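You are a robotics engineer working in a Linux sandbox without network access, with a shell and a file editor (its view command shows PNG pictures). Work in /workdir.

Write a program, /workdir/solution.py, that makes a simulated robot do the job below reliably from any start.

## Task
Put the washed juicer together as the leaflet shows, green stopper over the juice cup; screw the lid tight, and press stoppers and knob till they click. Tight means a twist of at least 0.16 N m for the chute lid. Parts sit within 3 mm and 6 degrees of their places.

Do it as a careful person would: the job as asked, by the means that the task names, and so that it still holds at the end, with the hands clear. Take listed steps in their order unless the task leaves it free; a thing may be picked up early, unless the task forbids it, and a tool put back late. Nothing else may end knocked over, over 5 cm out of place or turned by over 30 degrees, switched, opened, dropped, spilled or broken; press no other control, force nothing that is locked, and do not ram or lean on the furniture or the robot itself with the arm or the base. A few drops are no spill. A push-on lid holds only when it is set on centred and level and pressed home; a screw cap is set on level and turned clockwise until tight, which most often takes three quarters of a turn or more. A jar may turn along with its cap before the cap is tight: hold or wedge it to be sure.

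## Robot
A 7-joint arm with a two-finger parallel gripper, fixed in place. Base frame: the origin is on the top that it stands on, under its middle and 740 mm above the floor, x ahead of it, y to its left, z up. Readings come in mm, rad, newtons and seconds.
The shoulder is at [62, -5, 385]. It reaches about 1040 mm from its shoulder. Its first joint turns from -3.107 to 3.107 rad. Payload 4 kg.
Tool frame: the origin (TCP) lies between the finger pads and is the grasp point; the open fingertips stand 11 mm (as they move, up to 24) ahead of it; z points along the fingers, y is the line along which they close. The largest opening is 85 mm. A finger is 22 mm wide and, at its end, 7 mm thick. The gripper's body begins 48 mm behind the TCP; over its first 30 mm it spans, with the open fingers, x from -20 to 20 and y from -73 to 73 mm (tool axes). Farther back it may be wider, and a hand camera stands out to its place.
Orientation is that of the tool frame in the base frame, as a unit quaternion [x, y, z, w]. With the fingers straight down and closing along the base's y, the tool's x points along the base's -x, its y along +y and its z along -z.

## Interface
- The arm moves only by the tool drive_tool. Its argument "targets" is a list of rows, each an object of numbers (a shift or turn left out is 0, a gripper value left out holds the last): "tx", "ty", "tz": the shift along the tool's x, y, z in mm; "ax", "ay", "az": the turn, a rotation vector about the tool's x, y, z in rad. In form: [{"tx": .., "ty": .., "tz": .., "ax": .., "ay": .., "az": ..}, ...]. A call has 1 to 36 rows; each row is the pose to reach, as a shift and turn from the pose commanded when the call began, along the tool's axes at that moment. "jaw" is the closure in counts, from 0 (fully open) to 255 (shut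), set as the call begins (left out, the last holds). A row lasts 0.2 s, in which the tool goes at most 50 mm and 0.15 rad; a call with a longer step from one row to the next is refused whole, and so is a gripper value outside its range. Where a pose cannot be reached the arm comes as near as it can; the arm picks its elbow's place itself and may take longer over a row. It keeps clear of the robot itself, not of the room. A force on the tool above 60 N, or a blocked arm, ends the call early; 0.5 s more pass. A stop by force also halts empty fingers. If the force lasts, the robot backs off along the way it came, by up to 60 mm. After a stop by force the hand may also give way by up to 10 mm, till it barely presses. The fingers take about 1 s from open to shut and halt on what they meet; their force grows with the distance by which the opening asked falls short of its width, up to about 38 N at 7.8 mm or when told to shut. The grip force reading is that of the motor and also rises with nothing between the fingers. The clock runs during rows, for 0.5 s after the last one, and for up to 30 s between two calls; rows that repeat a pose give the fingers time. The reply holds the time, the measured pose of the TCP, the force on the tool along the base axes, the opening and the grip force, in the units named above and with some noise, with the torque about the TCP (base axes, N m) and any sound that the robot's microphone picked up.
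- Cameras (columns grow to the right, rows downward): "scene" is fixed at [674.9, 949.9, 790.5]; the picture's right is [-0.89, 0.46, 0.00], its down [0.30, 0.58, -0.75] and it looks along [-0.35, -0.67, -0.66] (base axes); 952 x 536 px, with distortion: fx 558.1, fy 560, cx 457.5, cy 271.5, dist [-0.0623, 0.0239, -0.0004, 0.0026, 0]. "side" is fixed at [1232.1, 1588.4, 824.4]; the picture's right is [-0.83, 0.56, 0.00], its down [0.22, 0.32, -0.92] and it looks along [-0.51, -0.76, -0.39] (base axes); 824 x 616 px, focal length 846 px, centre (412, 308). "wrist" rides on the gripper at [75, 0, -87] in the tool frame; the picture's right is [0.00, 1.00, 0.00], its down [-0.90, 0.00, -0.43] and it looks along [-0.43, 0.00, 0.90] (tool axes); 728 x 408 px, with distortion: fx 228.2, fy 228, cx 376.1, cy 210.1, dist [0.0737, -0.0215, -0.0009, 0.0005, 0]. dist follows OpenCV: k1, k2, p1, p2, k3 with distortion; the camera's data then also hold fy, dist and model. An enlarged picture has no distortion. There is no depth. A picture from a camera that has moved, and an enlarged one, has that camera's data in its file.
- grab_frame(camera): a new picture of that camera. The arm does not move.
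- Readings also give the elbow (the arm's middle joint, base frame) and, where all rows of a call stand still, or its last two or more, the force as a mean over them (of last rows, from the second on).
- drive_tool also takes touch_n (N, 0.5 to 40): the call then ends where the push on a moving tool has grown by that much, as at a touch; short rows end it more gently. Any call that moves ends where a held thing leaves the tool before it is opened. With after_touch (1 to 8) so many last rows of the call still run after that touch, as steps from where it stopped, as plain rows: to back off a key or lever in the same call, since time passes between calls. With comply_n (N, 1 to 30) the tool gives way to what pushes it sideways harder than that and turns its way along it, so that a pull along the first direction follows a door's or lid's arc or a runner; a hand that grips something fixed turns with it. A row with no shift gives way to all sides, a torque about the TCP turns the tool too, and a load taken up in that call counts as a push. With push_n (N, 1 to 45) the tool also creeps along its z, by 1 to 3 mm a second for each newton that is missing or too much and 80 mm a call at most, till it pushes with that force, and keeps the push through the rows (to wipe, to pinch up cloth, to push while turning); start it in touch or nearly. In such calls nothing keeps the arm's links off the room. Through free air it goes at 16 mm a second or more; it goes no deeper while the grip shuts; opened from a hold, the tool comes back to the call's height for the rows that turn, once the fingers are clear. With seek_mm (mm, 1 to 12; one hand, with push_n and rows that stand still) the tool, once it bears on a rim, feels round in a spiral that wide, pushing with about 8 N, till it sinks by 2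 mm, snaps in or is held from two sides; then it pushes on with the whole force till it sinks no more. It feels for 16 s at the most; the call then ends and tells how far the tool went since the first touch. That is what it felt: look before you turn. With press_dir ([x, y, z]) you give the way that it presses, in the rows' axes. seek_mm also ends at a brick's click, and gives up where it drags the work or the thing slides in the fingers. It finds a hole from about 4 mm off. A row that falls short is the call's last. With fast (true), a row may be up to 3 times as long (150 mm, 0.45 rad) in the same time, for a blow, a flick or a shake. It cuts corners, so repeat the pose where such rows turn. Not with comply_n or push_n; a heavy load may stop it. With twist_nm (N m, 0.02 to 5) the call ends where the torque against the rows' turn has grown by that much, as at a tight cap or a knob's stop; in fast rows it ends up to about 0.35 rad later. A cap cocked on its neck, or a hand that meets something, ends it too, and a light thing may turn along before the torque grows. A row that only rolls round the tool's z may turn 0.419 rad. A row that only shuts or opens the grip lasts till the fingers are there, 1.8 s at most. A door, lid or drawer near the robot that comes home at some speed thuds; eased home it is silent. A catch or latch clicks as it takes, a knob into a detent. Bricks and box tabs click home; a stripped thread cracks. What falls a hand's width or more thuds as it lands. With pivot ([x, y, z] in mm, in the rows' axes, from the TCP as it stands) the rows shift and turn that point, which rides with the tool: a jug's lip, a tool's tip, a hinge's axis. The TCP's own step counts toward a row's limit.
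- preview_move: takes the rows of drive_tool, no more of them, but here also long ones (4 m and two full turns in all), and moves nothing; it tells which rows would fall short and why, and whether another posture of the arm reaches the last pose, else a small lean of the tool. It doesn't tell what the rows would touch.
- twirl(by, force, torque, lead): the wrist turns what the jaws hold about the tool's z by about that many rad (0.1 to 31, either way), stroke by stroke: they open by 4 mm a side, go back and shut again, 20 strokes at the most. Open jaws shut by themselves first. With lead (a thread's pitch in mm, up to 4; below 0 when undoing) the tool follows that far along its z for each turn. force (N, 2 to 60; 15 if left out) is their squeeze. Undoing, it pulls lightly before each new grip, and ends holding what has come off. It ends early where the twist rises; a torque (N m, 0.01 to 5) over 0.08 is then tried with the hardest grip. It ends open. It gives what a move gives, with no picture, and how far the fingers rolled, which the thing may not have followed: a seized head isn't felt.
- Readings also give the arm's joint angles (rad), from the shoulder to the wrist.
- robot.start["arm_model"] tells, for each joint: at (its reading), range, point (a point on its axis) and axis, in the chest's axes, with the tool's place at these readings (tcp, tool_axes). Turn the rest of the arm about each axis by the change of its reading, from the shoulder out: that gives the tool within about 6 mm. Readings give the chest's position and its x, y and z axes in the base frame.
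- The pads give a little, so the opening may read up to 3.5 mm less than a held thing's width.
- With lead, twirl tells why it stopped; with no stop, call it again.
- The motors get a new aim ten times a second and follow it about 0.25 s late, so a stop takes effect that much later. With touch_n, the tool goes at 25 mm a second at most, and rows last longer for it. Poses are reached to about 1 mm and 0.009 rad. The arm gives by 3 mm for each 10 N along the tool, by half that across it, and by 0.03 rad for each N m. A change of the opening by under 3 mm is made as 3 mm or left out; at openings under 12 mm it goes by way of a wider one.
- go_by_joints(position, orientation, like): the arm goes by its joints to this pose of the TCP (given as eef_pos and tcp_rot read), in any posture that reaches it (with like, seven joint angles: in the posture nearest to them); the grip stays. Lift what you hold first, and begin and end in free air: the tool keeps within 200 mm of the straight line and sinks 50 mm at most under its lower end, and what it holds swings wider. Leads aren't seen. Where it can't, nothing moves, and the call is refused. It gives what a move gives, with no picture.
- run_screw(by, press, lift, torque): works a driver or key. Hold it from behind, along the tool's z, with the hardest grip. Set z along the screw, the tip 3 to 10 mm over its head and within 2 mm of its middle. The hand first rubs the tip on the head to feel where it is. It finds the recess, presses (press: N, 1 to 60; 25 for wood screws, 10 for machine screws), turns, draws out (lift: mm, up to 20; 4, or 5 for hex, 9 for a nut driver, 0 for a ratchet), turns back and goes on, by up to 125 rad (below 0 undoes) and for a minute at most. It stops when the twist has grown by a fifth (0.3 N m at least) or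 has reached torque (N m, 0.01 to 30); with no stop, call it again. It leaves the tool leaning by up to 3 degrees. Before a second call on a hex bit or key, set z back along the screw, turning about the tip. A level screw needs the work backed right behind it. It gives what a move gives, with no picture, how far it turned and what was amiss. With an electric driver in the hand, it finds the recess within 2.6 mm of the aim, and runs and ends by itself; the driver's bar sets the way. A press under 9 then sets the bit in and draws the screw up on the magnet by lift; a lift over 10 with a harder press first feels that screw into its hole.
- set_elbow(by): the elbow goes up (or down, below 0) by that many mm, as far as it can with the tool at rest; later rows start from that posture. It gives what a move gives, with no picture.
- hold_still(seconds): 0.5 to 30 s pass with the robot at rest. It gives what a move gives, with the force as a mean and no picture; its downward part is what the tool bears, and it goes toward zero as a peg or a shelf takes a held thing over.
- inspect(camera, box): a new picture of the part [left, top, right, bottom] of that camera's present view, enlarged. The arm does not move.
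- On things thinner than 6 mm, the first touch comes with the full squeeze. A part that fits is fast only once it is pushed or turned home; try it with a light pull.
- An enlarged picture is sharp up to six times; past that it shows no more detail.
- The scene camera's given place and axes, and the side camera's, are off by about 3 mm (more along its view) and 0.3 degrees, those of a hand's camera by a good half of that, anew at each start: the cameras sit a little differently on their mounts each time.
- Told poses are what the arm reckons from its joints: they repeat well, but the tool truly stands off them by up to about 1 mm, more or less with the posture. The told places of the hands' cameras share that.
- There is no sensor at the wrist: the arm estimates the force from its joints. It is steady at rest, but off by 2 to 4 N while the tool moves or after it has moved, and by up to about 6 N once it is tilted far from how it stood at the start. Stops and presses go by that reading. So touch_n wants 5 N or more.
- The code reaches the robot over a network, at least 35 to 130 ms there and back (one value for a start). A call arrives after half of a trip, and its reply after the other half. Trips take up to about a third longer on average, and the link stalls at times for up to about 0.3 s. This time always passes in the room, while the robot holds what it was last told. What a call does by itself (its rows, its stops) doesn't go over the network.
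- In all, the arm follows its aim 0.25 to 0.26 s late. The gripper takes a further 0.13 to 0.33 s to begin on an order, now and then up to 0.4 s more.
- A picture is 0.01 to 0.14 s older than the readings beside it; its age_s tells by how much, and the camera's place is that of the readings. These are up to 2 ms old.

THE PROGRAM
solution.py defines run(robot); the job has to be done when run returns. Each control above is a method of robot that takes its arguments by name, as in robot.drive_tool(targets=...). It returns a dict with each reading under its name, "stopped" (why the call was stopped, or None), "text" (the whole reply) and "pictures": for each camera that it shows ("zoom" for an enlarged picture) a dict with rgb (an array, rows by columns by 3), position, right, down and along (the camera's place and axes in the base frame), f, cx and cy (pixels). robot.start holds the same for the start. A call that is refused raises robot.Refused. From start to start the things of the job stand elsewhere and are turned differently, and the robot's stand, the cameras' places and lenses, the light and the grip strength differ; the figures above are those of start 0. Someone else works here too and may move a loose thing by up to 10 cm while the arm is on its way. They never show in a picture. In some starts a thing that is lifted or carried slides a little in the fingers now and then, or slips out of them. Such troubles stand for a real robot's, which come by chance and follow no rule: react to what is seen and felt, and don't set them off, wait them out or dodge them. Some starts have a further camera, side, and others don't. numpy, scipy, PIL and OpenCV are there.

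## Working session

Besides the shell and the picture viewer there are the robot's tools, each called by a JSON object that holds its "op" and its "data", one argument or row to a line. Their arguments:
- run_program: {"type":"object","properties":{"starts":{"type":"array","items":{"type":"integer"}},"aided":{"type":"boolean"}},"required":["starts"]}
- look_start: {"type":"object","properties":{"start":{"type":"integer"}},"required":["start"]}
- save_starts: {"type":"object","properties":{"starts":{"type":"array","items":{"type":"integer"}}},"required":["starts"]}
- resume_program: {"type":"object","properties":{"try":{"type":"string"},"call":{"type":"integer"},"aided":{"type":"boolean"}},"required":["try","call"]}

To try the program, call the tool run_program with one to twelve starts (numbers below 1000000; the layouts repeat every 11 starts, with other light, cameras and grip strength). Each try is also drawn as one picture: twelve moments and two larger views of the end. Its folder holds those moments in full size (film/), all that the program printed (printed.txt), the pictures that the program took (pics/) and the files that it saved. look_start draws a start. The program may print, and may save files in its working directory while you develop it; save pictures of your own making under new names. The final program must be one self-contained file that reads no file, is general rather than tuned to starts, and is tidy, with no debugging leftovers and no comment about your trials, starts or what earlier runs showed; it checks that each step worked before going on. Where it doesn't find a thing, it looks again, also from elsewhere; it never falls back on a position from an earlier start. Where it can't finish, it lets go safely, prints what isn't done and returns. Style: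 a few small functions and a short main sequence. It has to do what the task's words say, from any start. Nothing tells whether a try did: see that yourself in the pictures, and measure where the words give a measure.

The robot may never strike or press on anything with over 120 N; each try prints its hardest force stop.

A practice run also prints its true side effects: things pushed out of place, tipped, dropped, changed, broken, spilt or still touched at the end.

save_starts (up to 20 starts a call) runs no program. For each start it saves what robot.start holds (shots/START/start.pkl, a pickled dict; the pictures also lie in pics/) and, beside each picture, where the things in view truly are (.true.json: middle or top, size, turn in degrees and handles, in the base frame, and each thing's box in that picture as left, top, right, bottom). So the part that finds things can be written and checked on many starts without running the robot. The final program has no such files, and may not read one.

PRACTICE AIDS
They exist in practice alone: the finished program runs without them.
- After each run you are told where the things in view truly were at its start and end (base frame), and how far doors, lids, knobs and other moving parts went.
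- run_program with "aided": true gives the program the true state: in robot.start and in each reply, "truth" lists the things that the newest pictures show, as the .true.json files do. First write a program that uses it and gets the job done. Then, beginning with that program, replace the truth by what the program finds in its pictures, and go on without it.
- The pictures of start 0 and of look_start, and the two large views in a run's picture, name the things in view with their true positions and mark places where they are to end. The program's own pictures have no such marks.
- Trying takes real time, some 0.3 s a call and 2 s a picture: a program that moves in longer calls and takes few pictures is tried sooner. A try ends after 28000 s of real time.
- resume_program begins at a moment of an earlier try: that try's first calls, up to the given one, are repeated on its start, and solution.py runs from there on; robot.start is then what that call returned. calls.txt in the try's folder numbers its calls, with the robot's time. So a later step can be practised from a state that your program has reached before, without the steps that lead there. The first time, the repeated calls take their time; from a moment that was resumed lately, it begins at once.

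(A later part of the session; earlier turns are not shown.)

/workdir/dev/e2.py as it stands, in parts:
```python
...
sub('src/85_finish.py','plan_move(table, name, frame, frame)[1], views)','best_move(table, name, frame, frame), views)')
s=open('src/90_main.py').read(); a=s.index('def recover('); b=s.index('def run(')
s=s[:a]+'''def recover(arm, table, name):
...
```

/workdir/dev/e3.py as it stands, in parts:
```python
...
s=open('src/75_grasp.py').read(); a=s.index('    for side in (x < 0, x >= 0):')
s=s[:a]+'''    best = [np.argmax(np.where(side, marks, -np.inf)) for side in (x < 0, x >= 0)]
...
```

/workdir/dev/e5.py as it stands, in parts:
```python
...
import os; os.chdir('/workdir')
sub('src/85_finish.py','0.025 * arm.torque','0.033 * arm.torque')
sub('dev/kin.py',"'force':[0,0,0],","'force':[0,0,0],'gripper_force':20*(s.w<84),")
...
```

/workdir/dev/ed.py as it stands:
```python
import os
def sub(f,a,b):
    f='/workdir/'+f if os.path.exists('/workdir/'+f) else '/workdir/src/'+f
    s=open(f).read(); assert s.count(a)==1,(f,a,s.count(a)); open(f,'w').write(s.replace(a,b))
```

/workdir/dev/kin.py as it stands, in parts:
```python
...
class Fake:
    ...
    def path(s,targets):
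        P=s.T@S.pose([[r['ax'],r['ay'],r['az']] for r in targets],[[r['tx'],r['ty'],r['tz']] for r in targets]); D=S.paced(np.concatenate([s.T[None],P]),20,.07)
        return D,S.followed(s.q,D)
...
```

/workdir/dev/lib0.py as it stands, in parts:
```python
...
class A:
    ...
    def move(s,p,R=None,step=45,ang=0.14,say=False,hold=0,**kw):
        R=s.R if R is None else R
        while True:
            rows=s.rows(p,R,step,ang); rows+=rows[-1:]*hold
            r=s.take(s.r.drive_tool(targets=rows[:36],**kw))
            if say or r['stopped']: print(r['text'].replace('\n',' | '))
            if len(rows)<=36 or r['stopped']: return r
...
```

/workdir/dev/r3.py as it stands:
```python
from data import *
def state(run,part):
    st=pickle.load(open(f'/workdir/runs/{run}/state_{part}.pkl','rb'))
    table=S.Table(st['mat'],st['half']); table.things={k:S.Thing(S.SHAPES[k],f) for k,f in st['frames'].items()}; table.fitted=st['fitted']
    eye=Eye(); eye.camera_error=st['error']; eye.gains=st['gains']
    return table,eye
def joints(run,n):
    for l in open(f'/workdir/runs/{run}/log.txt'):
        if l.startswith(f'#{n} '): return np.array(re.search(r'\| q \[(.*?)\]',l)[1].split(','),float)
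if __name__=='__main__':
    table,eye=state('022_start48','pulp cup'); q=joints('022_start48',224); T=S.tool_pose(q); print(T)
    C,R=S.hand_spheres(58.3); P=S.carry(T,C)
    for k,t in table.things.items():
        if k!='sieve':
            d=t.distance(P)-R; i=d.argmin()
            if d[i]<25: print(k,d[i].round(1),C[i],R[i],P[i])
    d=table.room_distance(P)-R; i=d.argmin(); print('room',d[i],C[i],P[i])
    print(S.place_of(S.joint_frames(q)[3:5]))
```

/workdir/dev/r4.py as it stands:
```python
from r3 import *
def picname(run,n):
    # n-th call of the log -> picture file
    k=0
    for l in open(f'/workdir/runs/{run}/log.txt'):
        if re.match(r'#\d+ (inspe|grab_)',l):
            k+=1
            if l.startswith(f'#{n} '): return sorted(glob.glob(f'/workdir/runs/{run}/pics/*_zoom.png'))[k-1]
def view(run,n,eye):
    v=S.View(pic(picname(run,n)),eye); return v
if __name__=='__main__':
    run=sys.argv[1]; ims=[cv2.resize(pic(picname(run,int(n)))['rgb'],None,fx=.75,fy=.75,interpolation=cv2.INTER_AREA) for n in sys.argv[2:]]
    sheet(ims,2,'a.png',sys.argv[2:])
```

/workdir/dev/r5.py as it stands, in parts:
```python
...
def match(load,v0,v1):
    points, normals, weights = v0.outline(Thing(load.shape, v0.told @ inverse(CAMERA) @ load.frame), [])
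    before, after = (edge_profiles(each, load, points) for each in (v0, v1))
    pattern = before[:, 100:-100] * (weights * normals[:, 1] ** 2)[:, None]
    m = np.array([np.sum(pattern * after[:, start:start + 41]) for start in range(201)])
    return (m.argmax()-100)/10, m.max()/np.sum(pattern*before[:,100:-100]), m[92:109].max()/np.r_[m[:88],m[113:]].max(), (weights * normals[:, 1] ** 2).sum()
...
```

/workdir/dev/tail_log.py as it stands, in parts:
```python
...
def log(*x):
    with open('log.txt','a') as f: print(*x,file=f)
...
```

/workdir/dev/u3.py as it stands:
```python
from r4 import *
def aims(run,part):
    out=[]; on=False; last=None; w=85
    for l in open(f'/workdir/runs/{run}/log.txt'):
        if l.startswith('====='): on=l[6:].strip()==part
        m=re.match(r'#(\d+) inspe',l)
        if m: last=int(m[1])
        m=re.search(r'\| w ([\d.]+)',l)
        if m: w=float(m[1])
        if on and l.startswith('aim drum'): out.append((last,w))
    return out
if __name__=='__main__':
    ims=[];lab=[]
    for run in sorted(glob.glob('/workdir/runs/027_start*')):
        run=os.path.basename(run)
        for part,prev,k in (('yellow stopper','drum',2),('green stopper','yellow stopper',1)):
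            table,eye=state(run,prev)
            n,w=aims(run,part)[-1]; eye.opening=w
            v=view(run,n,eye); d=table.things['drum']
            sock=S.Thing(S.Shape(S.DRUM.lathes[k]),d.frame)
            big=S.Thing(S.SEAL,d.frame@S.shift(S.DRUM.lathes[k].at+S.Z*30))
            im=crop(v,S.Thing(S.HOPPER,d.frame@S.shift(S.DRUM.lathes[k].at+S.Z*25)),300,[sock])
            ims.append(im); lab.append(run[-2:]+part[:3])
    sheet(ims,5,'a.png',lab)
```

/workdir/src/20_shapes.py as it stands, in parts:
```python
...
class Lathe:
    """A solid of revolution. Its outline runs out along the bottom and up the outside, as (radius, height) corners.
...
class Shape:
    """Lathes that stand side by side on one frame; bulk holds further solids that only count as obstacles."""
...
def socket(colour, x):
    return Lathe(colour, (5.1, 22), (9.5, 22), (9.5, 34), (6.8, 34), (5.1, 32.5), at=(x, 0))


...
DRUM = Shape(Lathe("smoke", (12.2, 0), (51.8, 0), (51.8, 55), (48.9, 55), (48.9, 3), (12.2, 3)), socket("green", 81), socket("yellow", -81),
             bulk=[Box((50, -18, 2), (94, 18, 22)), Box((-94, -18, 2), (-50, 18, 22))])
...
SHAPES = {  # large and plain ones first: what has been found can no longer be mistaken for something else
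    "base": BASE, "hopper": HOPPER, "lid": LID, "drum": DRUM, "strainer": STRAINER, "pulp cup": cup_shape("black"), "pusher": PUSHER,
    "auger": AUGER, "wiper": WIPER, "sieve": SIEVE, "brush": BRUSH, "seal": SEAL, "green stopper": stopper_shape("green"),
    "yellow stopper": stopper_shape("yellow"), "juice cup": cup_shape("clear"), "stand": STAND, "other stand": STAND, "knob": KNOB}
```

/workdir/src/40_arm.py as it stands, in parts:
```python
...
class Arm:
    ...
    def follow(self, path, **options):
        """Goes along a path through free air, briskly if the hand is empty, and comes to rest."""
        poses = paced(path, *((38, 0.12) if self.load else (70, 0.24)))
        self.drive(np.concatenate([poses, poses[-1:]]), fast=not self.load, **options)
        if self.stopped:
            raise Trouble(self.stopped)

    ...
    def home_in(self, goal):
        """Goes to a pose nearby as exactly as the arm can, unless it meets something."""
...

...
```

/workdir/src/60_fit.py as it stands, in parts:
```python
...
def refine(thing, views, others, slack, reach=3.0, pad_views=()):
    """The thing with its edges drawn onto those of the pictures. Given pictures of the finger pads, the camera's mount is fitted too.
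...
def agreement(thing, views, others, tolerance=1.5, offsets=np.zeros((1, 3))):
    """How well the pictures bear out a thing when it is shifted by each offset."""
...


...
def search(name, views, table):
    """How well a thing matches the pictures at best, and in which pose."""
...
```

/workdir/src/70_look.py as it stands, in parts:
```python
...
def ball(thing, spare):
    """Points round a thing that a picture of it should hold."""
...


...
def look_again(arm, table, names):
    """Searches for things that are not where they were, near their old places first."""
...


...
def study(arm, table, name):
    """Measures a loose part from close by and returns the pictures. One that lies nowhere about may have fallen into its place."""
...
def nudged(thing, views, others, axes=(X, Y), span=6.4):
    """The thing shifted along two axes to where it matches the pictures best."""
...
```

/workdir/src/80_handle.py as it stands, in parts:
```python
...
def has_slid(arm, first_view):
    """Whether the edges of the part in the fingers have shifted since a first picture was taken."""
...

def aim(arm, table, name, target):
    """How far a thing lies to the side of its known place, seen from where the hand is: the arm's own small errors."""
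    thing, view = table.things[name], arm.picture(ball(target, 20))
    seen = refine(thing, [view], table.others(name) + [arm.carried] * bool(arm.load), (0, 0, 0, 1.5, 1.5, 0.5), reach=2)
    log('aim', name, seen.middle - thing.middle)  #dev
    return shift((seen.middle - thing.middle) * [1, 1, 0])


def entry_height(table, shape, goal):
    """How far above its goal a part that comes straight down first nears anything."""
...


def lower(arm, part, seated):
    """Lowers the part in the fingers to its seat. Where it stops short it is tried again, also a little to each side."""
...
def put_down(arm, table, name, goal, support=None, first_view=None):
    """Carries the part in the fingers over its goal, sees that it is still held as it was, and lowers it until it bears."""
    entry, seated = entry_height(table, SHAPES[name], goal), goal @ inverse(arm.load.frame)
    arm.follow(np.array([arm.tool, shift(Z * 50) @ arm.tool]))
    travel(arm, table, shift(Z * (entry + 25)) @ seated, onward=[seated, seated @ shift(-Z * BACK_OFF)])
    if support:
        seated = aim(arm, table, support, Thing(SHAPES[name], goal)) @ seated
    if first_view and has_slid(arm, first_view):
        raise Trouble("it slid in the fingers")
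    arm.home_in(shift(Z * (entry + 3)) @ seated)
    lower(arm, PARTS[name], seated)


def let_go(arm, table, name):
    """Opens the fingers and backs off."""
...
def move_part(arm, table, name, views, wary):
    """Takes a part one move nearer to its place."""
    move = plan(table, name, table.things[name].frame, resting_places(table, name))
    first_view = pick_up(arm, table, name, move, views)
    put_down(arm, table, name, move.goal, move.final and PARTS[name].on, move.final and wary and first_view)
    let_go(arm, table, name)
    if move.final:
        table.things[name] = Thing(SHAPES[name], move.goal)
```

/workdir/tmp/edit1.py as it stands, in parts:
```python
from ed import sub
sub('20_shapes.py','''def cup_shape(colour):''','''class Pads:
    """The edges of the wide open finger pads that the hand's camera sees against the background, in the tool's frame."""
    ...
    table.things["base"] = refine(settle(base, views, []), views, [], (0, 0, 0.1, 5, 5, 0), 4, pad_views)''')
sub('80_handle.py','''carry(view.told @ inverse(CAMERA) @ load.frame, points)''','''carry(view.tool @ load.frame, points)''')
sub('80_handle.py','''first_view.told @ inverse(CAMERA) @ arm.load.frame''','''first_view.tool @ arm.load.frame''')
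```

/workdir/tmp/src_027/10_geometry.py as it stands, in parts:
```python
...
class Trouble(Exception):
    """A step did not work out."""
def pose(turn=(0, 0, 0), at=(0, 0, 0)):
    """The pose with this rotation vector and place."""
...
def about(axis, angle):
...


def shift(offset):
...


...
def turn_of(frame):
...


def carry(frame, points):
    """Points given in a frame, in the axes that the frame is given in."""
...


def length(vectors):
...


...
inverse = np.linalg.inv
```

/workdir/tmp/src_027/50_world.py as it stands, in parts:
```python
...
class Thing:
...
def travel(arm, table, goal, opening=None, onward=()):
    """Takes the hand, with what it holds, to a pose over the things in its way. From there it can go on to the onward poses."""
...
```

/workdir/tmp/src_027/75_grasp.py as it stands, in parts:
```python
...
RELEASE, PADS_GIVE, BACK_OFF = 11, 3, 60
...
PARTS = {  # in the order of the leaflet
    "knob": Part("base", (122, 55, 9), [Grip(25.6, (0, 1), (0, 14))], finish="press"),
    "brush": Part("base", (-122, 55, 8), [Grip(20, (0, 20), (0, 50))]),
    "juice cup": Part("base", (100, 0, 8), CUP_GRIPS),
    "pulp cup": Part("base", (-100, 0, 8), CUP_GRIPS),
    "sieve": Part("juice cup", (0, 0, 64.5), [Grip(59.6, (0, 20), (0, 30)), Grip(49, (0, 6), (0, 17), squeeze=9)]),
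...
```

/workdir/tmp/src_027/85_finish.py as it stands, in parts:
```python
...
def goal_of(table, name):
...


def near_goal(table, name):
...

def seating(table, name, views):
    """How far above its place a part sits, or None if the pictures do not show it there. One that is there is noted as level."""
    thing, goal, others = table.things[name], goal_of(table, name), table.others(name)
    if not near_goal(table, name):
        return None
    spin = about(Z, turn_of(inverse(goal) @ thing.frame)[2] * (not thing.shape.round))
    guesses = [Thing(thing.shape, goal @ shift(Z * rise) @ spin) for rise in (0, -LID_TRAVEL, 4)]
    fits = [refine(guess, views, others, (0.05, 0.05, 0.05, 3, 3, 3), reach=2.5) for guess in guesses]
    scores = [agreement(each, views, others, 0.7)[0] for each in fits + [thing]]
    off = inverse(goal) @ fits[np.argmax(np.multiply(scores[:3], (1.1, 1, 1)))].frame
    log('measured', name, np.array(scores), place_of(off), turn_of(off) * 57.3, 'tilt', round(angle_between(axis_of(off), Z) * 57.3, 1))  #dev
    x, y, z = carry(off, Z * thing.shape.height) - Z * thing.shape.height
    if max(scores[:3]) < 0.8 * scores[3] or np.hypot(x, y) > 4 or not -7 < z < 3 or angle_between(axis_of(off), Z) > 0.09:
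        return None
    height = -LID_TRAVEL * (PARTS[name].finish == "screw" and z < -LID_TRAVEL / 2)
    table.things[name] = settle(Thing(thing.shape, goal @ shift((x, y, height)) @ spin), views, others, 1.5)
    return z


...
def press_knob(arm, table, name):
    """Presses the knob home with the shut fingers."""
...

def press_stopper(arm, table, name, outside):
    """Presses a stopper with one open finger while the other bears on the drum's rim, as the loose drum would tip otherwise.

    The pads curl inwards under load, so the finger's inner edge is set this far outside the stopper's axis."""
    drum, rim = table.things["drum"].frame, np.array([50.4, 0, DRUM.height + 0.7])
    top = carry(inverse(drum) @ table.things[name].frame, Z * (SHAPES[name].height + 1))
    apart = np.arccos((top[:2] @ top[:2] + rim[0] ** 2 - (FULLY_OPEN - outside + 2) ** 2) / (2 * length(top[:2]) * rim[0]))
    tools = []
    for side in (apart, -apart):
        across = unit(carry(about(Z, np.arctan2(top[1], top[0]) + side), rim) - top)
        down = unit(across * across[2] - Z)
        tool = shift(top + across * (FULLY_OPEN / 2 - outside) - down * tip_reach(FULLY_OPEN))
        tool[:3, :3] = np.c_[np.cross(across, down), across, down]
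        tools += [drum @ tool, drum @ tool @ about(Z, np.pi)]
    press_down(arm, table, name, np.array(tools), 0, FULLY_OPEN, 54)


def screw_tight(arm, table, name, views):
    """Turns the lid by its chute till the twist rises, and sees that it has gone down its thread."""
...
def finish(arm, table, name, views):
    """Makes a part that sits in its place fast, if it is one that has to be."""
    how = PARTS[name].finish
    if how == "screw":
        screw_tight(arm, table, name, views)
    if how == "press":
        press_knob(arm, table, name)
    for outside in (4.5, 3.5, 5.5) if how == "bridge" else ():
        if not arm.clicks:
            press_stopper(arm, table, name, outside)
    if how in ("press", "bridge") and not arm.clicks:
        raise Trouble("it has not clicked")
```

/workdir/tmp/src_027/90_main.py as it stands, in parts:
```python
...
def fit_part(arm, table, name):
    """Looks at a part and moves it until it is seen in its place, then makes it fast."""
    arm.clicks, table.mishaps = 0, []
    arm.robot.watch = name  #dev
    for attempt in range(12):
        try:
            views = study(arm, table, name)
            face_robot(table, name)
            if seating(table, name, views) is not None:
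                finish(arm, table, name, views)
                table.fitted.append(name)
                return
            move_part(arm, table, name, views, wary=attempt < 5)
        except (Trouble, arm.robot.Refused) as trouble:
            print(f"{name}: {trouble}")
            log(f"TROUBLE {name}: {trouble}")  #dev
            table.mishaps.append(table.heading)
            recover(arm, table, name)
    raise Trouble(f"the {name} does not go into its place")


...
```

View /workdir/pics/a.png

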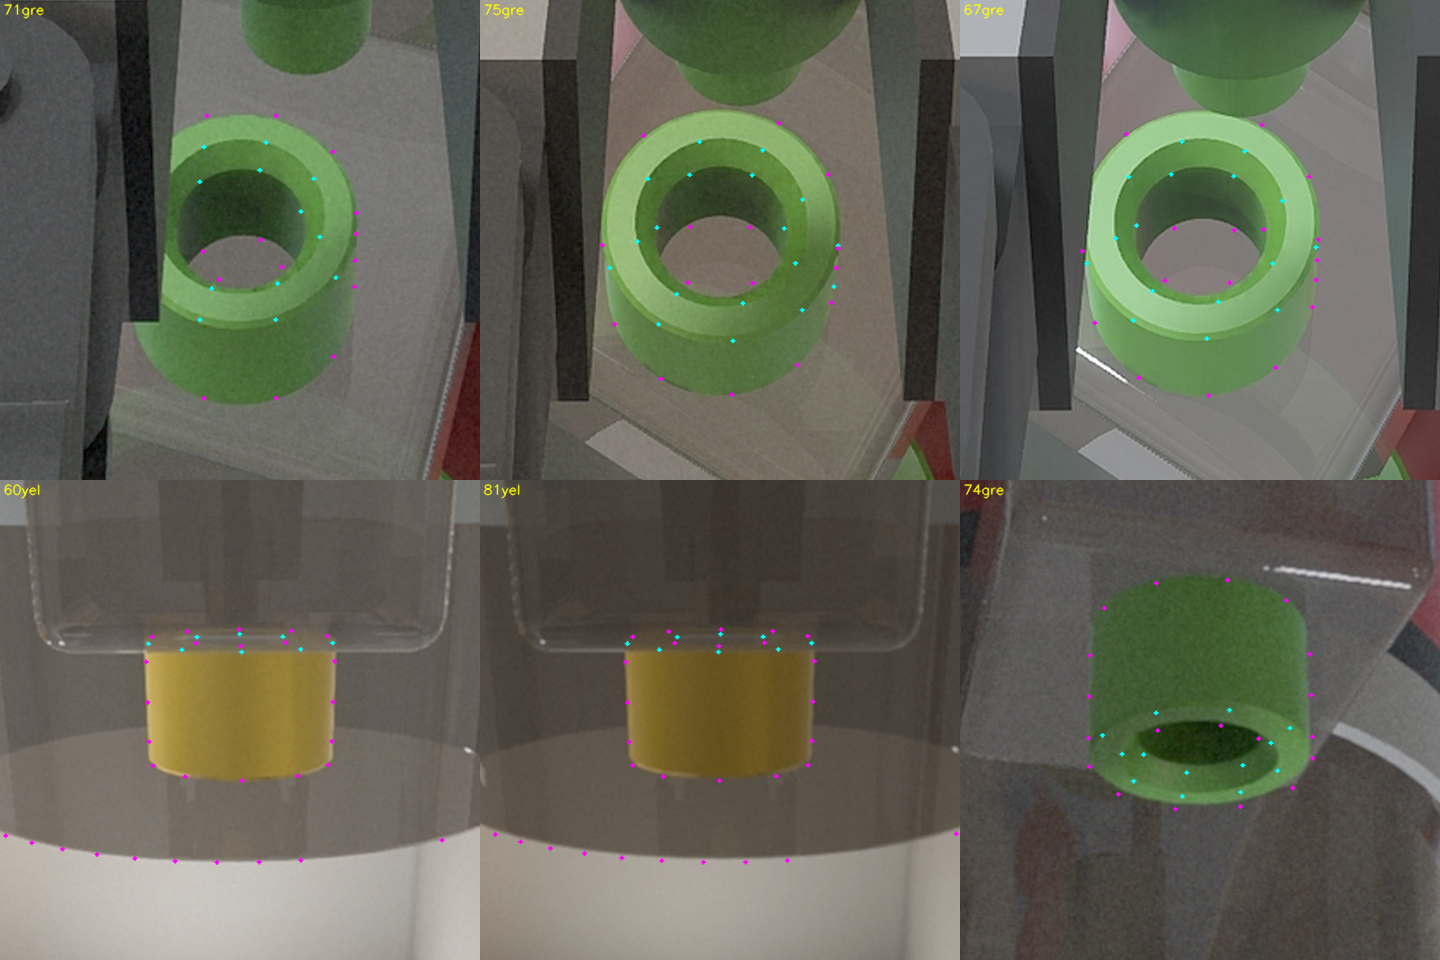

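```bash
cd /workdir/dev; export OMP_NUM_THREADS=1 OPENBLAS_NUM_THREADS=1; cat s1.py; timeout 100 python3 s1.py | cut -c1-220 | head -40
```

```text
from r3 import *
from scipy.spatial.transform import Rotation as R
def vec(l,k): return np.array(re.search(r'\| '+k+r' \[(.*?)\]',l)[1].split(','),float)
for f in sorted(glob.glob('/workdir/runs/027_start*/log.txt')):
    L=open(f).read().split('\n')
    for i,l in enumerate(L):
        if l.startswith('pressed') and 'stopper' in l:
            j=i-1
            while not L[j].startswith('aim'): j-=1
            true=np.array(re.search(r'TRUE \[(.*?)\]',L[j-1])[1].split(','),float) if 'TRUE' in L[j-1] else None
            rows=[x for x in L[j+1:i] if 'targets=3' in x and 'touch' not in x]
            if true is None: continue
            out=[]
            for x in rows:
                T=S.tool_pose(vec(x,'q')); y=T[:3,1]*np.sign(T[:3,1]@(true-T[:3,3]))
                F=vec(x,'F'); M=vec(x,'T'); tip=np.cross(S.axis_of(T)*.011,F)
                out.append((F[2],F[2]/2+(M-tip)@np.cross(y,S.Z)/.089,float(re.search(r'\| w ([\d.]+)',x)[1]),vec(x,'p')[2],np.degrees(np.arcsin(y[2]))))
            o=np.array(out); k=np.argmax(o[:,0]>4)
            print(f[14:26],l[8:13],l.split()[3],'F %.0f Fs %.1f | prev F %.0f Fs %.1f | w %.1f sink %.1f tilt %.1f>%.1f'%(o[-1,0],o[-1,1],o[-2,0],o[-2,1],o[-1,2],o[k,3]-o[-1,3],o[0,4],o[-1,4]),'zero %.1f'%o[0,1])
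027_start60/ yello 1 F 50 Fs 22.1 | prev F 44 Fs 20.4 | w 86.0 sink 1.2 tilt -3.8>-4.3 zero 0.3
027_start60/ green 1 F 38 Fs 16.5 | prev F 34 Fs 16.0 | w 86.0 sink 0.9 tilt -3.6>-3.9 zero -3.4
027_start63/ yello 1 F 39 Fs 19.0 | prev F 35 Fs 16.6 | w 86.0 sink 1.3 tilt -3.4>-3.9 zero 1.4
027_start63/ green 1 F 48 Fs 22.0 | prev F 45 Fs 19.6 | w 86.0 sink 1.4 tilt -3.2>-4.4 zero 0.4
027_start66/ yello 1 F 46 Fs 22.1 | prev F 41 Fs 19.3 | w 86.0 sink 1.1 tilt -3.8>-4.4 zero 0.6
027_start66/ green 1 F 41 Fs 17.7 | prev F 36 Fs 16.3 | w 86.0 sink 1.3 tilt -3.7>-4.7 zero 1.6
027_start67/ yello 1 F 45 Fs 22.0 | prev F 39 Fs 17.7 | w 86.1 sink 1.7 tilt -3.4>-4.1 zero 4.7
027_start67/ green 0 F 52 Fs 22.7 | prev F 50 Fs 21.9 | w 86.7 sink 1.8 tilt -3.7>-4.7 zero 1.9
027_start67/ green 1 F 41 Fs 16.0 | prev F 36 Fs 17.1 | w 86.1 sink 1.3 tilt -3.5>-3.3 zero 4.8
027_start71/ yello 1 F 38 Fs 19.6 | prev F 33 Fs 13.5 | w 86.3 sink 2.1 tilt -3.5>-5.2 zero 0.6
027_start71/ green 0 F 44 Fs 5.4 | prev F 42 Fs 8.4 | w 86.8 sink 7.9 tilt -3.5>-12.1 zero 0.5
027_start71/ green 0 F 42 Fs 3.2 | prev F 40 Fs 1.9 | w 86.3 sink 6.6 tilt -3.8>-11.6 zero 0.5
027_start71/ green 0 F 39 Fs 2.6 | prev F 36 Fs 0.5 | w 86.8 sink 6.9 tilt -3.8>-11.5 zero -0.9
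027_start71/ green 0 F 39 Fs 2.0 | prev F 35 Fs 2.6 | w 86.3 sink 6.6 tilt -3.4>-11.3 zero -0.9
027_start71/ green 0 F 41 Fs 1.0 | prev F 36 Fs 0.2 | w 85.6 sink 7.5 tilt -3.3>-12.3 zero -1.0
027_start71/ green 0 F 37 Fs -0.1 | prev F 35 Fs -0.5 | w 85.6 sink 6.9 tilt -3.5>-12.1 zero -3.7
027_start71/ green 0 F 39 Fs 5.1 | prev F 34 Fs 4.5 | w 86.8 sink 6.6 tilt -3.5>-10.7 zero 2.0
027_start71/ green 0 F 45 Fs 4.5 | prev F 39 Fs 5.0 | w 85.6 sink 7.4 tilt -3.4>-12.6 zero 3.5
027_start71/ green 0 F 46 Fs 2.9 | prev F 40 Fs 1.6 | w 85.6 sink 7.3 tilt -3.5>-12.7 zero 3.2
027_start74/ yello 1 F 40 Fs 18.1 | prev F 36 Fs 16.4 | w 86.4 sink 1.3 tilt -3.6>-3.9 zero 1.7
027_start74/ green 1 F 39 Fs 17.0 | prev F 36 Fs 16.4 | w 86.0 sink 1.3 tilt -3.4>-4.5 zero -1.6
027_start75/ yello 1 F 52 Fs 24.7 | prev F 47 Fs 20.4 | w 86.8 sink 1.8 tilt -3.4>-5.1 zero 1.2
027_start75/ green 1 F 37 Fs 17.8 | prev F 33 Fs 13.6 | w 86.4 sink 1.6 tilt -3.7>-4.6 zero -1.6
027_start76/ yello 1 F 40 Fs 19.4 | prev F 35 Fs 15.8 | w 86.1 sink 1.2 tilt -3.8>-4.9 zero -2.1
027_start76/ green 1 F 45 Fs 19.4 | prev F 41 Fs 18.6 | w 86.4 sink 1.5 tilt -3.6>-4.5 zero -0.2
027_start80/ yello 1 F 30 Fs 11.2 | prev F 25 Fs 9.5 | w 85.5 sink 0.7 tilt -3.6>-4.2 zero -3.1
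027_start80/ green 0 F 53 Fs 25.4 | prev F 51 Fs 24.9 | w 86.8 sink 2.0 tilt -3.4>-4.7 zero 1.9
027_start80/ green 1 F 43 Fs 19.8 | prev F 40 Fs 18.8 | w 86.1 sink 1.5 tilt -3.2>-5.3 zero 1.6
027_start81/ yello 1 F 37 Fs 17.4 | prev F 33 Fs 16.3 | w 86.1 sink 1.0 tilt -3.6>-3.8 zero -1.7
027_start81/ green 1 F 46 Fs 21.9 | prev F 40 Fs 17.1 | w 86.1 sink 1.5 tilt -3.6>-4.7 zero 0.9
```

```bash
cd /workdir/dev; cat > ../tmp/edit2.py <<'EOF'
from ed import sub
sub('20_shapes.py','''Lathe(colour, (5.1, 22), (9.5, 22), (9.5, 34), (6.8, 34), (5.1, 32.5), at=(x, 0))''','''Lathe(colour, (5.1, 22), (9.4, 22), (9.4, 33.8), (6.7, 33.8), (5.1, 32.3), at=(x, 0))''')
sub('80_handle.py','''def aim(arm, table, name, target):
    """How far a thing lies to the side of its known place, seen from where the hand is: the arm's own small errors."""
    thing, view = table.things[name], arm.picture(ball(target, 20))
    seen = refine(thing, [view], table.others(name) + [arm.carried] * bool(arm.load), (0, 0, 0, 1.5, 1.5, 0.5), reach=2)
    log('aim', name, seen.middle - thing.middle)  #dev
    return shift((seen.middle - thing.middle) * [1, 1, 0])
''','''def follow_drum(table, views, others):
    """Notes how the drum is turned by now: it has some play in its collar."""
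    drum = table.things["drum"]
    angle = max(np.arange(-10, 11) * 0.012,
                key=lambda angle: agreement(Thing(DRUM, drum.frame @ about(Z, angle)), views, others, 1.2)[0] - 0.2 * abs(angle))
    table.things["drum"] = refine(Thing(DRUM, drum.frame @ about(Z, angle)), views, others, (0, 0, 0.02, 0, 0, 0), reach=1.5)
    log('drum turned', round(57.3 * turn_of(inverse(drum.frame) @ table.things["drum"].frame)[2], 1))  #dev


def aim(arm, table, name, target):
    """How far a target on a thing lies to the side of its known place, seen from where the hand is."""
    known, view, others = table.things[name], arm.picture(ball(target, 20)), table.others(name) + [arm.carried] * bool(arm.load)
    if name == "drum" and length((target.middle - known.middle)[:2]) > DRUM.radius:
        follow_drum(table, [view], others)
    seen = refine(table.things[name], [view], others, (0, 0, 0, 1.5, 1.5, 0.5), reach=2)
    log('aim', name, carry(seen.frame @ inverse(known.frame), target.middle) - target.middle)  #dev
    return shift((carry(seen.frame @ inverse(known.frame), target.middle) - target.middle) * [1, 1, 0])
''')
sub('80_handle.py','''    """Carries the part in the fingers over its goal, sees that it is still held as it was, and lowers it until it bears."""
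    entry, seated = entry_height(table, SHAPES[name], goal), goal @ inverse(arm.load.frame)
    arm.follow(np.array([arm.tool, shift(Z * 50) @ arm.tool]))
    travel(arm, table, shift(Z * (entry + 25)) @ seated, onward=[seated, seated @ shift(-Z * BACK_OFF)])
    if support:
        seated = aim(arm, table, support, Thing(SHAPES[name], goal)) @ seated
    if first_view and has_slid(arm, first_view):
        raise Trouble("it slid in the fingers")
    arm.home_in(shift(Z * (entry + 3)) @ seated)
    lower(arm, PARTS[name], seated)
''','''    """Carries the part in the fingers over its goal, sees that it is still held as it was, and lowers it. Returns where it went."""
    entry, seated = entry_height(table, SHAPES[name], goal), goal @ inverse(arm.load.frame)
    arm.follow(np.array([arm.tool, shift(Z * 50) @ arm.tool]))
    travel(arm, table, shift(Z * (entry + 25)) @ seated, onward=[seated, seated @ shift(-Z * BACK_OFF)])
    if support:
        seated = aim(arm, table, support, Thing(SHAPES[name], goal)) @ seated
    if first_view and has_slid(arm, first_view):
        raise Trouble("it slid in the fingers")
    arm.home_in(shift(Z * (entry + 3)) @ seated)
    lower(arm, PARTS[name], seated)
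    return Thing(SHAPES[name], seated @ arm.load.frame)
''')
sub('80_handle.py','''    put_down(arm, table, name, move.goal, move.final and PARTS[name].on, move.final and wary and first_view)
    let_go(arm, table, name)
    if move.final:
        table.things[name] = Thing(SHAPES[name], move.goal)
''','''    placed = put_down(arm, table, name, move.goal, move.final and PARTS[name].on, move.final and wary and first_view)
    let_go(arm, table, name)
    if move.final:
        table.things[name] = placed
''')
sub('85_finish.py','''    thing, goal, others = table.things[name], goal_of(table, name), table.others(name)
    if not near_goal(table, name):
        return None
''','''    if not near_goal(table, name):
        return None
    if PARTS[name].finish == "bridge":
        follow_drum(table, views, table.others("drum"))
    thing, goal, others = table.things[name], goal_of(table, name), table.others(name)
''')
sub('85_finish.py','''def press_stopper(arm, table, name, outside):
    """Presses a stopper with one open finger while the other bears on the drum's rim, as the loose drum would tip otherwise.

    The pads curl inwards under load, so the finger's inner edge is set this far outside the stopper's axis."""
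    drum, rim = table.things["drum"].frame, np.array([50.4, 0, DRUM.height + 0.7])
''','''def press_stopper(arm, table, name):
    """Presses a stopper with one open finger while the other bears on the drum's rim, as the loose drum would tip otherwise.

    The pads curl inwards under load, so the finger's inner edge is set outside the stopper's axis; how far varies from try to try."""
    drum, rim, outside = table.things["drum"].frame, np.array([50.4, 0, DRUM.height + 0.7]), (4.5, 3.5, 5.5)[len(table.mishaps) % 3]
''')
sub('85_finish.py','''    if how == "screw":
        screw_tight(arm, table, name, views)
    if how == "press":
        press_knob(arm, table, name)
    for outside in (4.5, 3.5, 5.5) if how == "bridge" else ():
        if not arm.clicks:
            press_stopper(arm, table, name, outside)
    if how in ("press", "bridge") and not arm.clicks:
        raise Trouble("it has not clicked")
''','''    if how == "screw":
        screw_tight(arm, table, name, views)
    elif how and not arm.clicks:
        (press_knob if how == "press" else press_stopper)(arm, table, name)
        if not arm.clicks:
            raise Trouble("it has not clicked")
''')
sub('90_main.py','''        try:
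            views = study(arm, table, name)
''','''        try:
            if attempt == 7 and name in table.things:
                look_again(arm, table, [name])
            views = study(arm, table, name)
''')
EOF
PYTHONPATH=. python3 ../tmp/edit2.py; export OMP_NUM_THREADS=1 OPENBLAS_NUM_THREADS=1; cat > u9.py <<'EOF'
from u3 import *
rng=np.random.default_rng(0)
def studies(run,part):
    on=False; ns=[]; out=None
    for l in open(f'/workdir/runs/{run}/log.txt'):
        if l.startswith('====='): on=l[6:].strip()==part
        m=re.match(r'#(\d+) inspe',l)
        if m: ns.append(int(m[1]))
        m=re.search(r'\| w ([\d.]+)',l)
        if m: w=float(m[1])
        if on and l.startswith('study'): mid=np.array(re.findall(r'\[(.*?)\]',l)[1].split(),float)
        if on and l.startswith('measured'): return ns[-2:],w,mid
class A:
    load=None
    def picture(s,p): return s.v
for run in sorted(glob.glob('/workdir/runs/027_start*')):
    run=os.path.basename(run)
    for part,prev,k in (('yellow stopper','drum',2),('green stopper','yellow stopper',1)):
        table,eye=state(run,prev); eye.camera_error=pickle.load(open(f'/workdir/tmp/cal_{run[-2:]}.pkl','rb'))[0]
        n,w=aims(run,part)[-1]; eye.opening=w
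        a=A(); a.v=view(run,n,eye); d=table.things['drum']; at=S.DRUM.lathes[k].at+S.Z*34
        table.things.pop(part); a.load=a.carried=S.Thing(S.SHAPES[part],S.goal_of(table,part)@S.shift(S.Z*37))
        R=[]
        for i in range(9):
            table.things['drum']=p=d if i==0 else S.Thing(d.shape,d.frame@S.pose(S.Z*rng.uniform(-.06,.06),np.r_[rng.uniform(-1.2,1.2,2),0]))
            g=S.Thing(S.SHAPES[part],S.goal_of(table,part))
            R.append((S.carry(S.aim(a,table,'drum',g),g.middle)-S.carry(d.frame,at))[:2]@d.frame[:2,:2])
        R=np.array(R); med=np.median(R,0)
        ns,w,mid=studies(run,part); eye.opening=w; vs=[view(run,n,eye) for n in ns]
        table.things[part]=S.Thing(S.SHAPES[part],S.shift(mid-S.Z*13.5)); Q=[]
        for i in range(4):
            table.things['drum']=d if i==0 else S.Thing(d.shape,d.frame@S.pose(S.Z*rng.uniform(-.06,.06)))
            S.follow_drum(table,vs,table.others('drum')); Q.append(((mid-S.carry(table.things['drum'].frame,at))[:2]@d.frame[:2,:2])[1])
        print(run[-2:],part[:3],'median',med,'worst',np.abs(R-med).max(0),'seated: stopper - socket (tangential)',np.array(Q),flush=True)
EOF
timeout 570 python3 u9.py
```

```text
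60 yel median [1.28 0.93] worst [1.27 0.55] seated: stopper - socket (tangential) [0.55 0.57 0.53 0.54]
60 gre median [0.85 0.3 ] worst [0.09 0.04] seated: stopper - socket (tangential) [0.28 0.37 0.32 0.35]
63 yel median [ 0.92 -0.64] worst [0.79 1.12] seated: stopper - socket (tangential) [0.99 0.96 0.97 0.97]
63 gre median [0.94 0.66] worst [0.45 1.62] seated: stopper - socket (tangential) [0.68 0.64 0.64 0.65]
66 yel median [ 1.33 -0.88] worst [1.07 0.42] seated: stopper - socket (tangential) [-0.69 -0.66 -0.62 -0.59]
66 gre median [-0.39  0.19] worst [0.69 0.9 ] seated: stopper - socket (tangential) [1.54 1.47 1.56 1.5 ]
67 yel median [1.46 1.19] worst [1.48 0.64] seated: stopper - socket (tangential) [0.39 0.39 0.4  0.37]
67 gre median [ 0.5 -2.1] worst [0.26 0.14] seated: stopper - socket (tangential) [0.32 0.25 0.35 0.33]
71 yel median [ 0.8  -1.67] worst [0.83 0.31] seated: stopper - socket (tangential) [-0.78 -0.72 -0.73 -0.78]
71 gre median [ 1.06 -4.42] worst [1.47 3.3 ] seated: stopper - socket (tangential) [-11.05  -2.03 -11.13  -1.83]
74 yel median [1.28 0.97] worst [0.77 3.79] seated: stopper - socket (tangential) [0.62 0.65 0.78 0.65]
74 gre median [1.52 0.29] worst [0.85 1.81] seated: stopper - socket (tangential) [0.37 0.39 0.37 0.38]
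75 yel median [0.51 1.91] worst [0.87 3.35] seated: stopper - socket (tangential) [0.07 0.07 0.07 0.09]
75 gre median [1.33 0.21] worst [2.03 5.21] seated: stopper - socket (tangential) [-0.02 -0.07  0.02 -0.11]
76 yel median [0.18 0.15] worst [1.37 0.63] seated: stopper - socket (tangential) [-0.13 -0.14 -0.07 -0.46]
76 gre median [0.2  1.26] worst [0.07 0.04] seated: stopper - socket (tangential) [0.06 0.02 0.04 0.04]
80 yel median [0.83 1.65] worst [0.77 0.56] seated: stopper - socket (tangential) [0.68 0.58 0.65 0.62]
80 gre median [1.45 0.43] worst [0.39 0.13] seated: stopper - socket (tangential) [0.45 0.68 0.71 0.53]
81 yel median [1.41 0.5 ] worst [1.04 0.5 ] seated: stopper - socket (tangential) [-0.04 -0.03 -0.01  0.01]
81 gre median [ 0.39 -1.26] worst [0.1  0.03] seated: stopper - socket (tangential) [0.65 0.58 0.25 0.34]
```

```bash
cd /workdir/dev; export OMP_NUM_THREADS=1 OPENBLAS_NUM_THREADS=1; cat > u10.py <<'EOF'
from u3 import *
rng=np.random.default_rng(0)
def variants(d,v,others,k):
    at=S.DRUM.lathes[k].at+S.Z*34
    s=S.Thing(S.Shape(S.DRUM.lathes[k]),d.frame)
    n=S.nudged(s,[v],others,(d.frame[:3,1],0.25*d.frame[:3,0]),10)
    ang=((n.middle-s.middle)@d.frame[:3,1])/at[0]
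    t=S.Thing(S.DRUM,d.frame@S.about(S.Z,ang))
    out=[S.refine(n,[v],others,(0,0,0,1.5,1.5,.5),1.5),
         S.refine(t,[v],others,(0,0,.015,1.5,1.5,.5),2),
         S.refine(S.Thing(s.shape,t.frame),[v],others,(0,0,0,1.5,1.5,.5),2),
         S.refine(S.Thing(s.shape,t.frame),[v],others,(0,0,0,1,1,.5),2.5),
         ]
    return np.array([S.carry(t.frame,at)[:2] for t in out])
allr=[]
for run in sorted(glob.glob('/workdir/runs/027_start*')):
    run=os.path.basename(run)
    for part,prev,k in (('yellow stopper','drum',2),('green stopper','yellow stopper',1)):
        table,eye=state(run,prev); eye.camera_error=pickle.load(open(f'/workdir/tmp/cal_{run[-2:]}.pkl','rb'))[0]
        n,w=aims(run,part)[-1]; eye.opening=w
        v=view(run,n,eye); d=table.things['drum']; at=S.DRUM.lathes[k].at+S.Z*34
        table.things[part]=S.Thing(S.SHAPES[part],S.goal_of(table,part)@S.shift(S.Z*37))
        others=table.others('drum')
        R=[]
        for i in range(12):
            p=d if i==0 else S.Thing(d.shape,d.frame@S.pose(S.Z*rng.uniform(-.055,.055),np.r_[rng.uniform(-1.2,1.2,2),0]))
            R.append((variants(p,v,others,k)-S.carry(d.frame,at)[:2])@d.frame[:2,:2])
        R=np.array(R); med=np.median(R[:,1:].reshape(-1,2),0)
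        e=np.abs(R-med).max(0); allr.append(np.sqrt(((R-med)**2).mean(0)))
        print(run[-2:],part[:3],'median',med,'unperturbed',R[0].round(1).tolist(),'worst',e.round(1).tolist(),flush=True)
print(np.sqrt((np.array(allr)**2).mean(0)))
EOF
timeout 570 python3 u10.py
```

```text
60 yel median [0.59 0.92] unperturbed [[1.4, 0.9], [1.1, 0.9], [0.2, 0.9], [0.1, 0.9]] worst [[1.1, 0.1], [1.2, 0.3], [1.4, 0.0], [1.5, 0.1]]
60 gre median [0.82 0.3 ] unperturbed [[0.9, 0.3], [0.8, 0.3], [0.8, 0.3], [0.8, 0.3]] worst [[0.1, 0.0], [0.1, 0.0], [0.1, 0.0], [0.1, 0.0]]
63 yel median [ 1.06 -0.72] unperturbed [[2.1, -1.0], [1.1, -1.0], [0.4, -0.6], [0.2, -0.6]] worst [[1.3, 0.4], [0.7, 0.7], [1.3, 0.3], [1.5, 0.3]]
63 gre median [0.9  0.63] unperturbed [[1.8, 1.0], [0.6, 0.4], [1.1, 0.7], [0.8, 0.6]] worst [[1.1, 0.5], [0.7, 0.4], [0.6, 0.3], [0.5, 0.3]]
66 yel median [ 0.65 -0.71] unperturbed [[2.0, -0.8], [1.1, -0.9], [0.2, -0.6], [0.1, -0.6]] worst [[1.8, 0.2], [1.6, 0.3], [1.3, 0.1], [1.4, 0.2]]
66 gre median [-0.22  0.41] unperturbed [[0.5, 0.4], [-0.3, 0.3], [0.2, 0.4], [0.1, 0.4]] worst [[0.9, 0.0], [0.5, 0.2], [1.1, 0.0], [1.1, 0.1]]
67 yel median [0.26 0.88] unperturbed [[2.5, 1.2], [1.0, 1.2], [0.3, 0.8], [0.2, 0.8]] worst [[2.4, 0.5], [1.8, 0.7], [0.9, 0.3], [1.1, 0.3]]
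67 gre median [ 0.57 -2.11] unperturbed [[0.6, -2.1], [0.5, -2.1], [0.6, -2.1], [0.5, -2.1]] worst [[0.0, 0.0], [0.1, 0.0], [0.0, 0.0], [0.1, 0.1]]
71 yel median [ 0.19 -1.48] unperturbed [[1.3, -1.6], [0.6, -1.8], [0.2, -1.5], [0.1, -1.5]] worst [[1.6, 0.2], [1.4, 0.4], [0.9, 0.1], [1.0, 0.2]]
71 gre median [ 1.03 -4.42] unperturbed [[1.2, -4.4], [1.0, -4.4], [1.1, -4.4], [1.0, -4.4]] worst [[0.1, 0.0], [0.2, 0.1], [0.1, 0.0], [0.2, 0.1]]
74 yel median [0.55 0.86] unperturbed [[2.5, 0.3], [1.2, 0.8], [0.5, 0.8], [0.4, 0.8]] worst [[2.4, 0.7], [1.6, 0.7], [1.2, 0.3], [1.4, 0.4]]
74 gre median [2.   0.86] unperturbed [[2.9, 1.1], [1.8, 0.8], [2.2, 0.9], [1.6, 0.7]] worst [[1.2, 0.3], [0.9, 0.4], [0.6, 0.1], [1.2, 0.3]]
75 yel median [-0.2   0.92] unperturbed [[-1.7, 0.1], [0.4, 1.4], [-0.6, 0.8], [-0.5, 0.7]] worst [[2.8, 1.4], [1.3, 1.1], [1.2, 0.6], [1.2, 0.7]]
75 gre median [1.36 0.18] unperturbed [[1.5, 0.1], [1.3, 0.2], [1.4, 0.2], [1.3, 0.1]] worst [[0.1, 0.1], [0.1, 0.0], [0.1, 0.0], [0.2, 0.1]]
76 yel median [-0.03 -0.12] unperturbed [[0.2, -0.1], [-0.2, -0.2], [-0.0, -0.1], [-0.0, -0.1]] worst [[3.0, 0.5], [1.5, 0.5], [0.7, 0.2], [0.8, 0.2]]
76 gre median [0.19 1.26] unperturbed [[0.2, 1.3], [0.2, 1.2], [0.2, 1.3], [0.2, 1.2]] worst [[0.0, 0.0], [0.1, 0.0], [0.1, 0.0], [0.2, 0.1]]
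80 yel median [-0.33  0.62] unperturbed [[-1.5, 0.1], [0.2, 1.0], [-0.6, 0.6], [-0.5, 0.6]] worst [[2.7, 1.5], [1.5, 1.1], [1.1, 0.6], [1.0, 0.7]]
80 gre median [1.36 0.38] unperturbed [[2.2, 0.6], [1.5, 0.5], [1.6, 0.4], [1.2, 0.4]] worst [[0.9, 0.2], [0.4, 0.1], [0.5, 0.1], [0.8, 0.2]]
81 yel median [0.54 0.26] unperturbed [[2.5, 0.1], [0.5, 0.3], [0.3, 0.2], [0.1, 0.2]] worst [[2.1, 0.3], [1.3, 0.3], [1.0, 0.1], [1.2, 0.1]]
81 gre median [ 0.41 -1.26] unperturbed [[0.5, -1.2], [0.4, -1.2], [0.4, -1.2], [0.4, -1.2]] worst [[0.1, 0.0], [0.1, 0.0], [0.1, 0.0], [0.2, 0.0]]
[[1.16 0.32]
 [0.53 0.26]
 [0.43 0.13]
 [0.49 0.15]]
```

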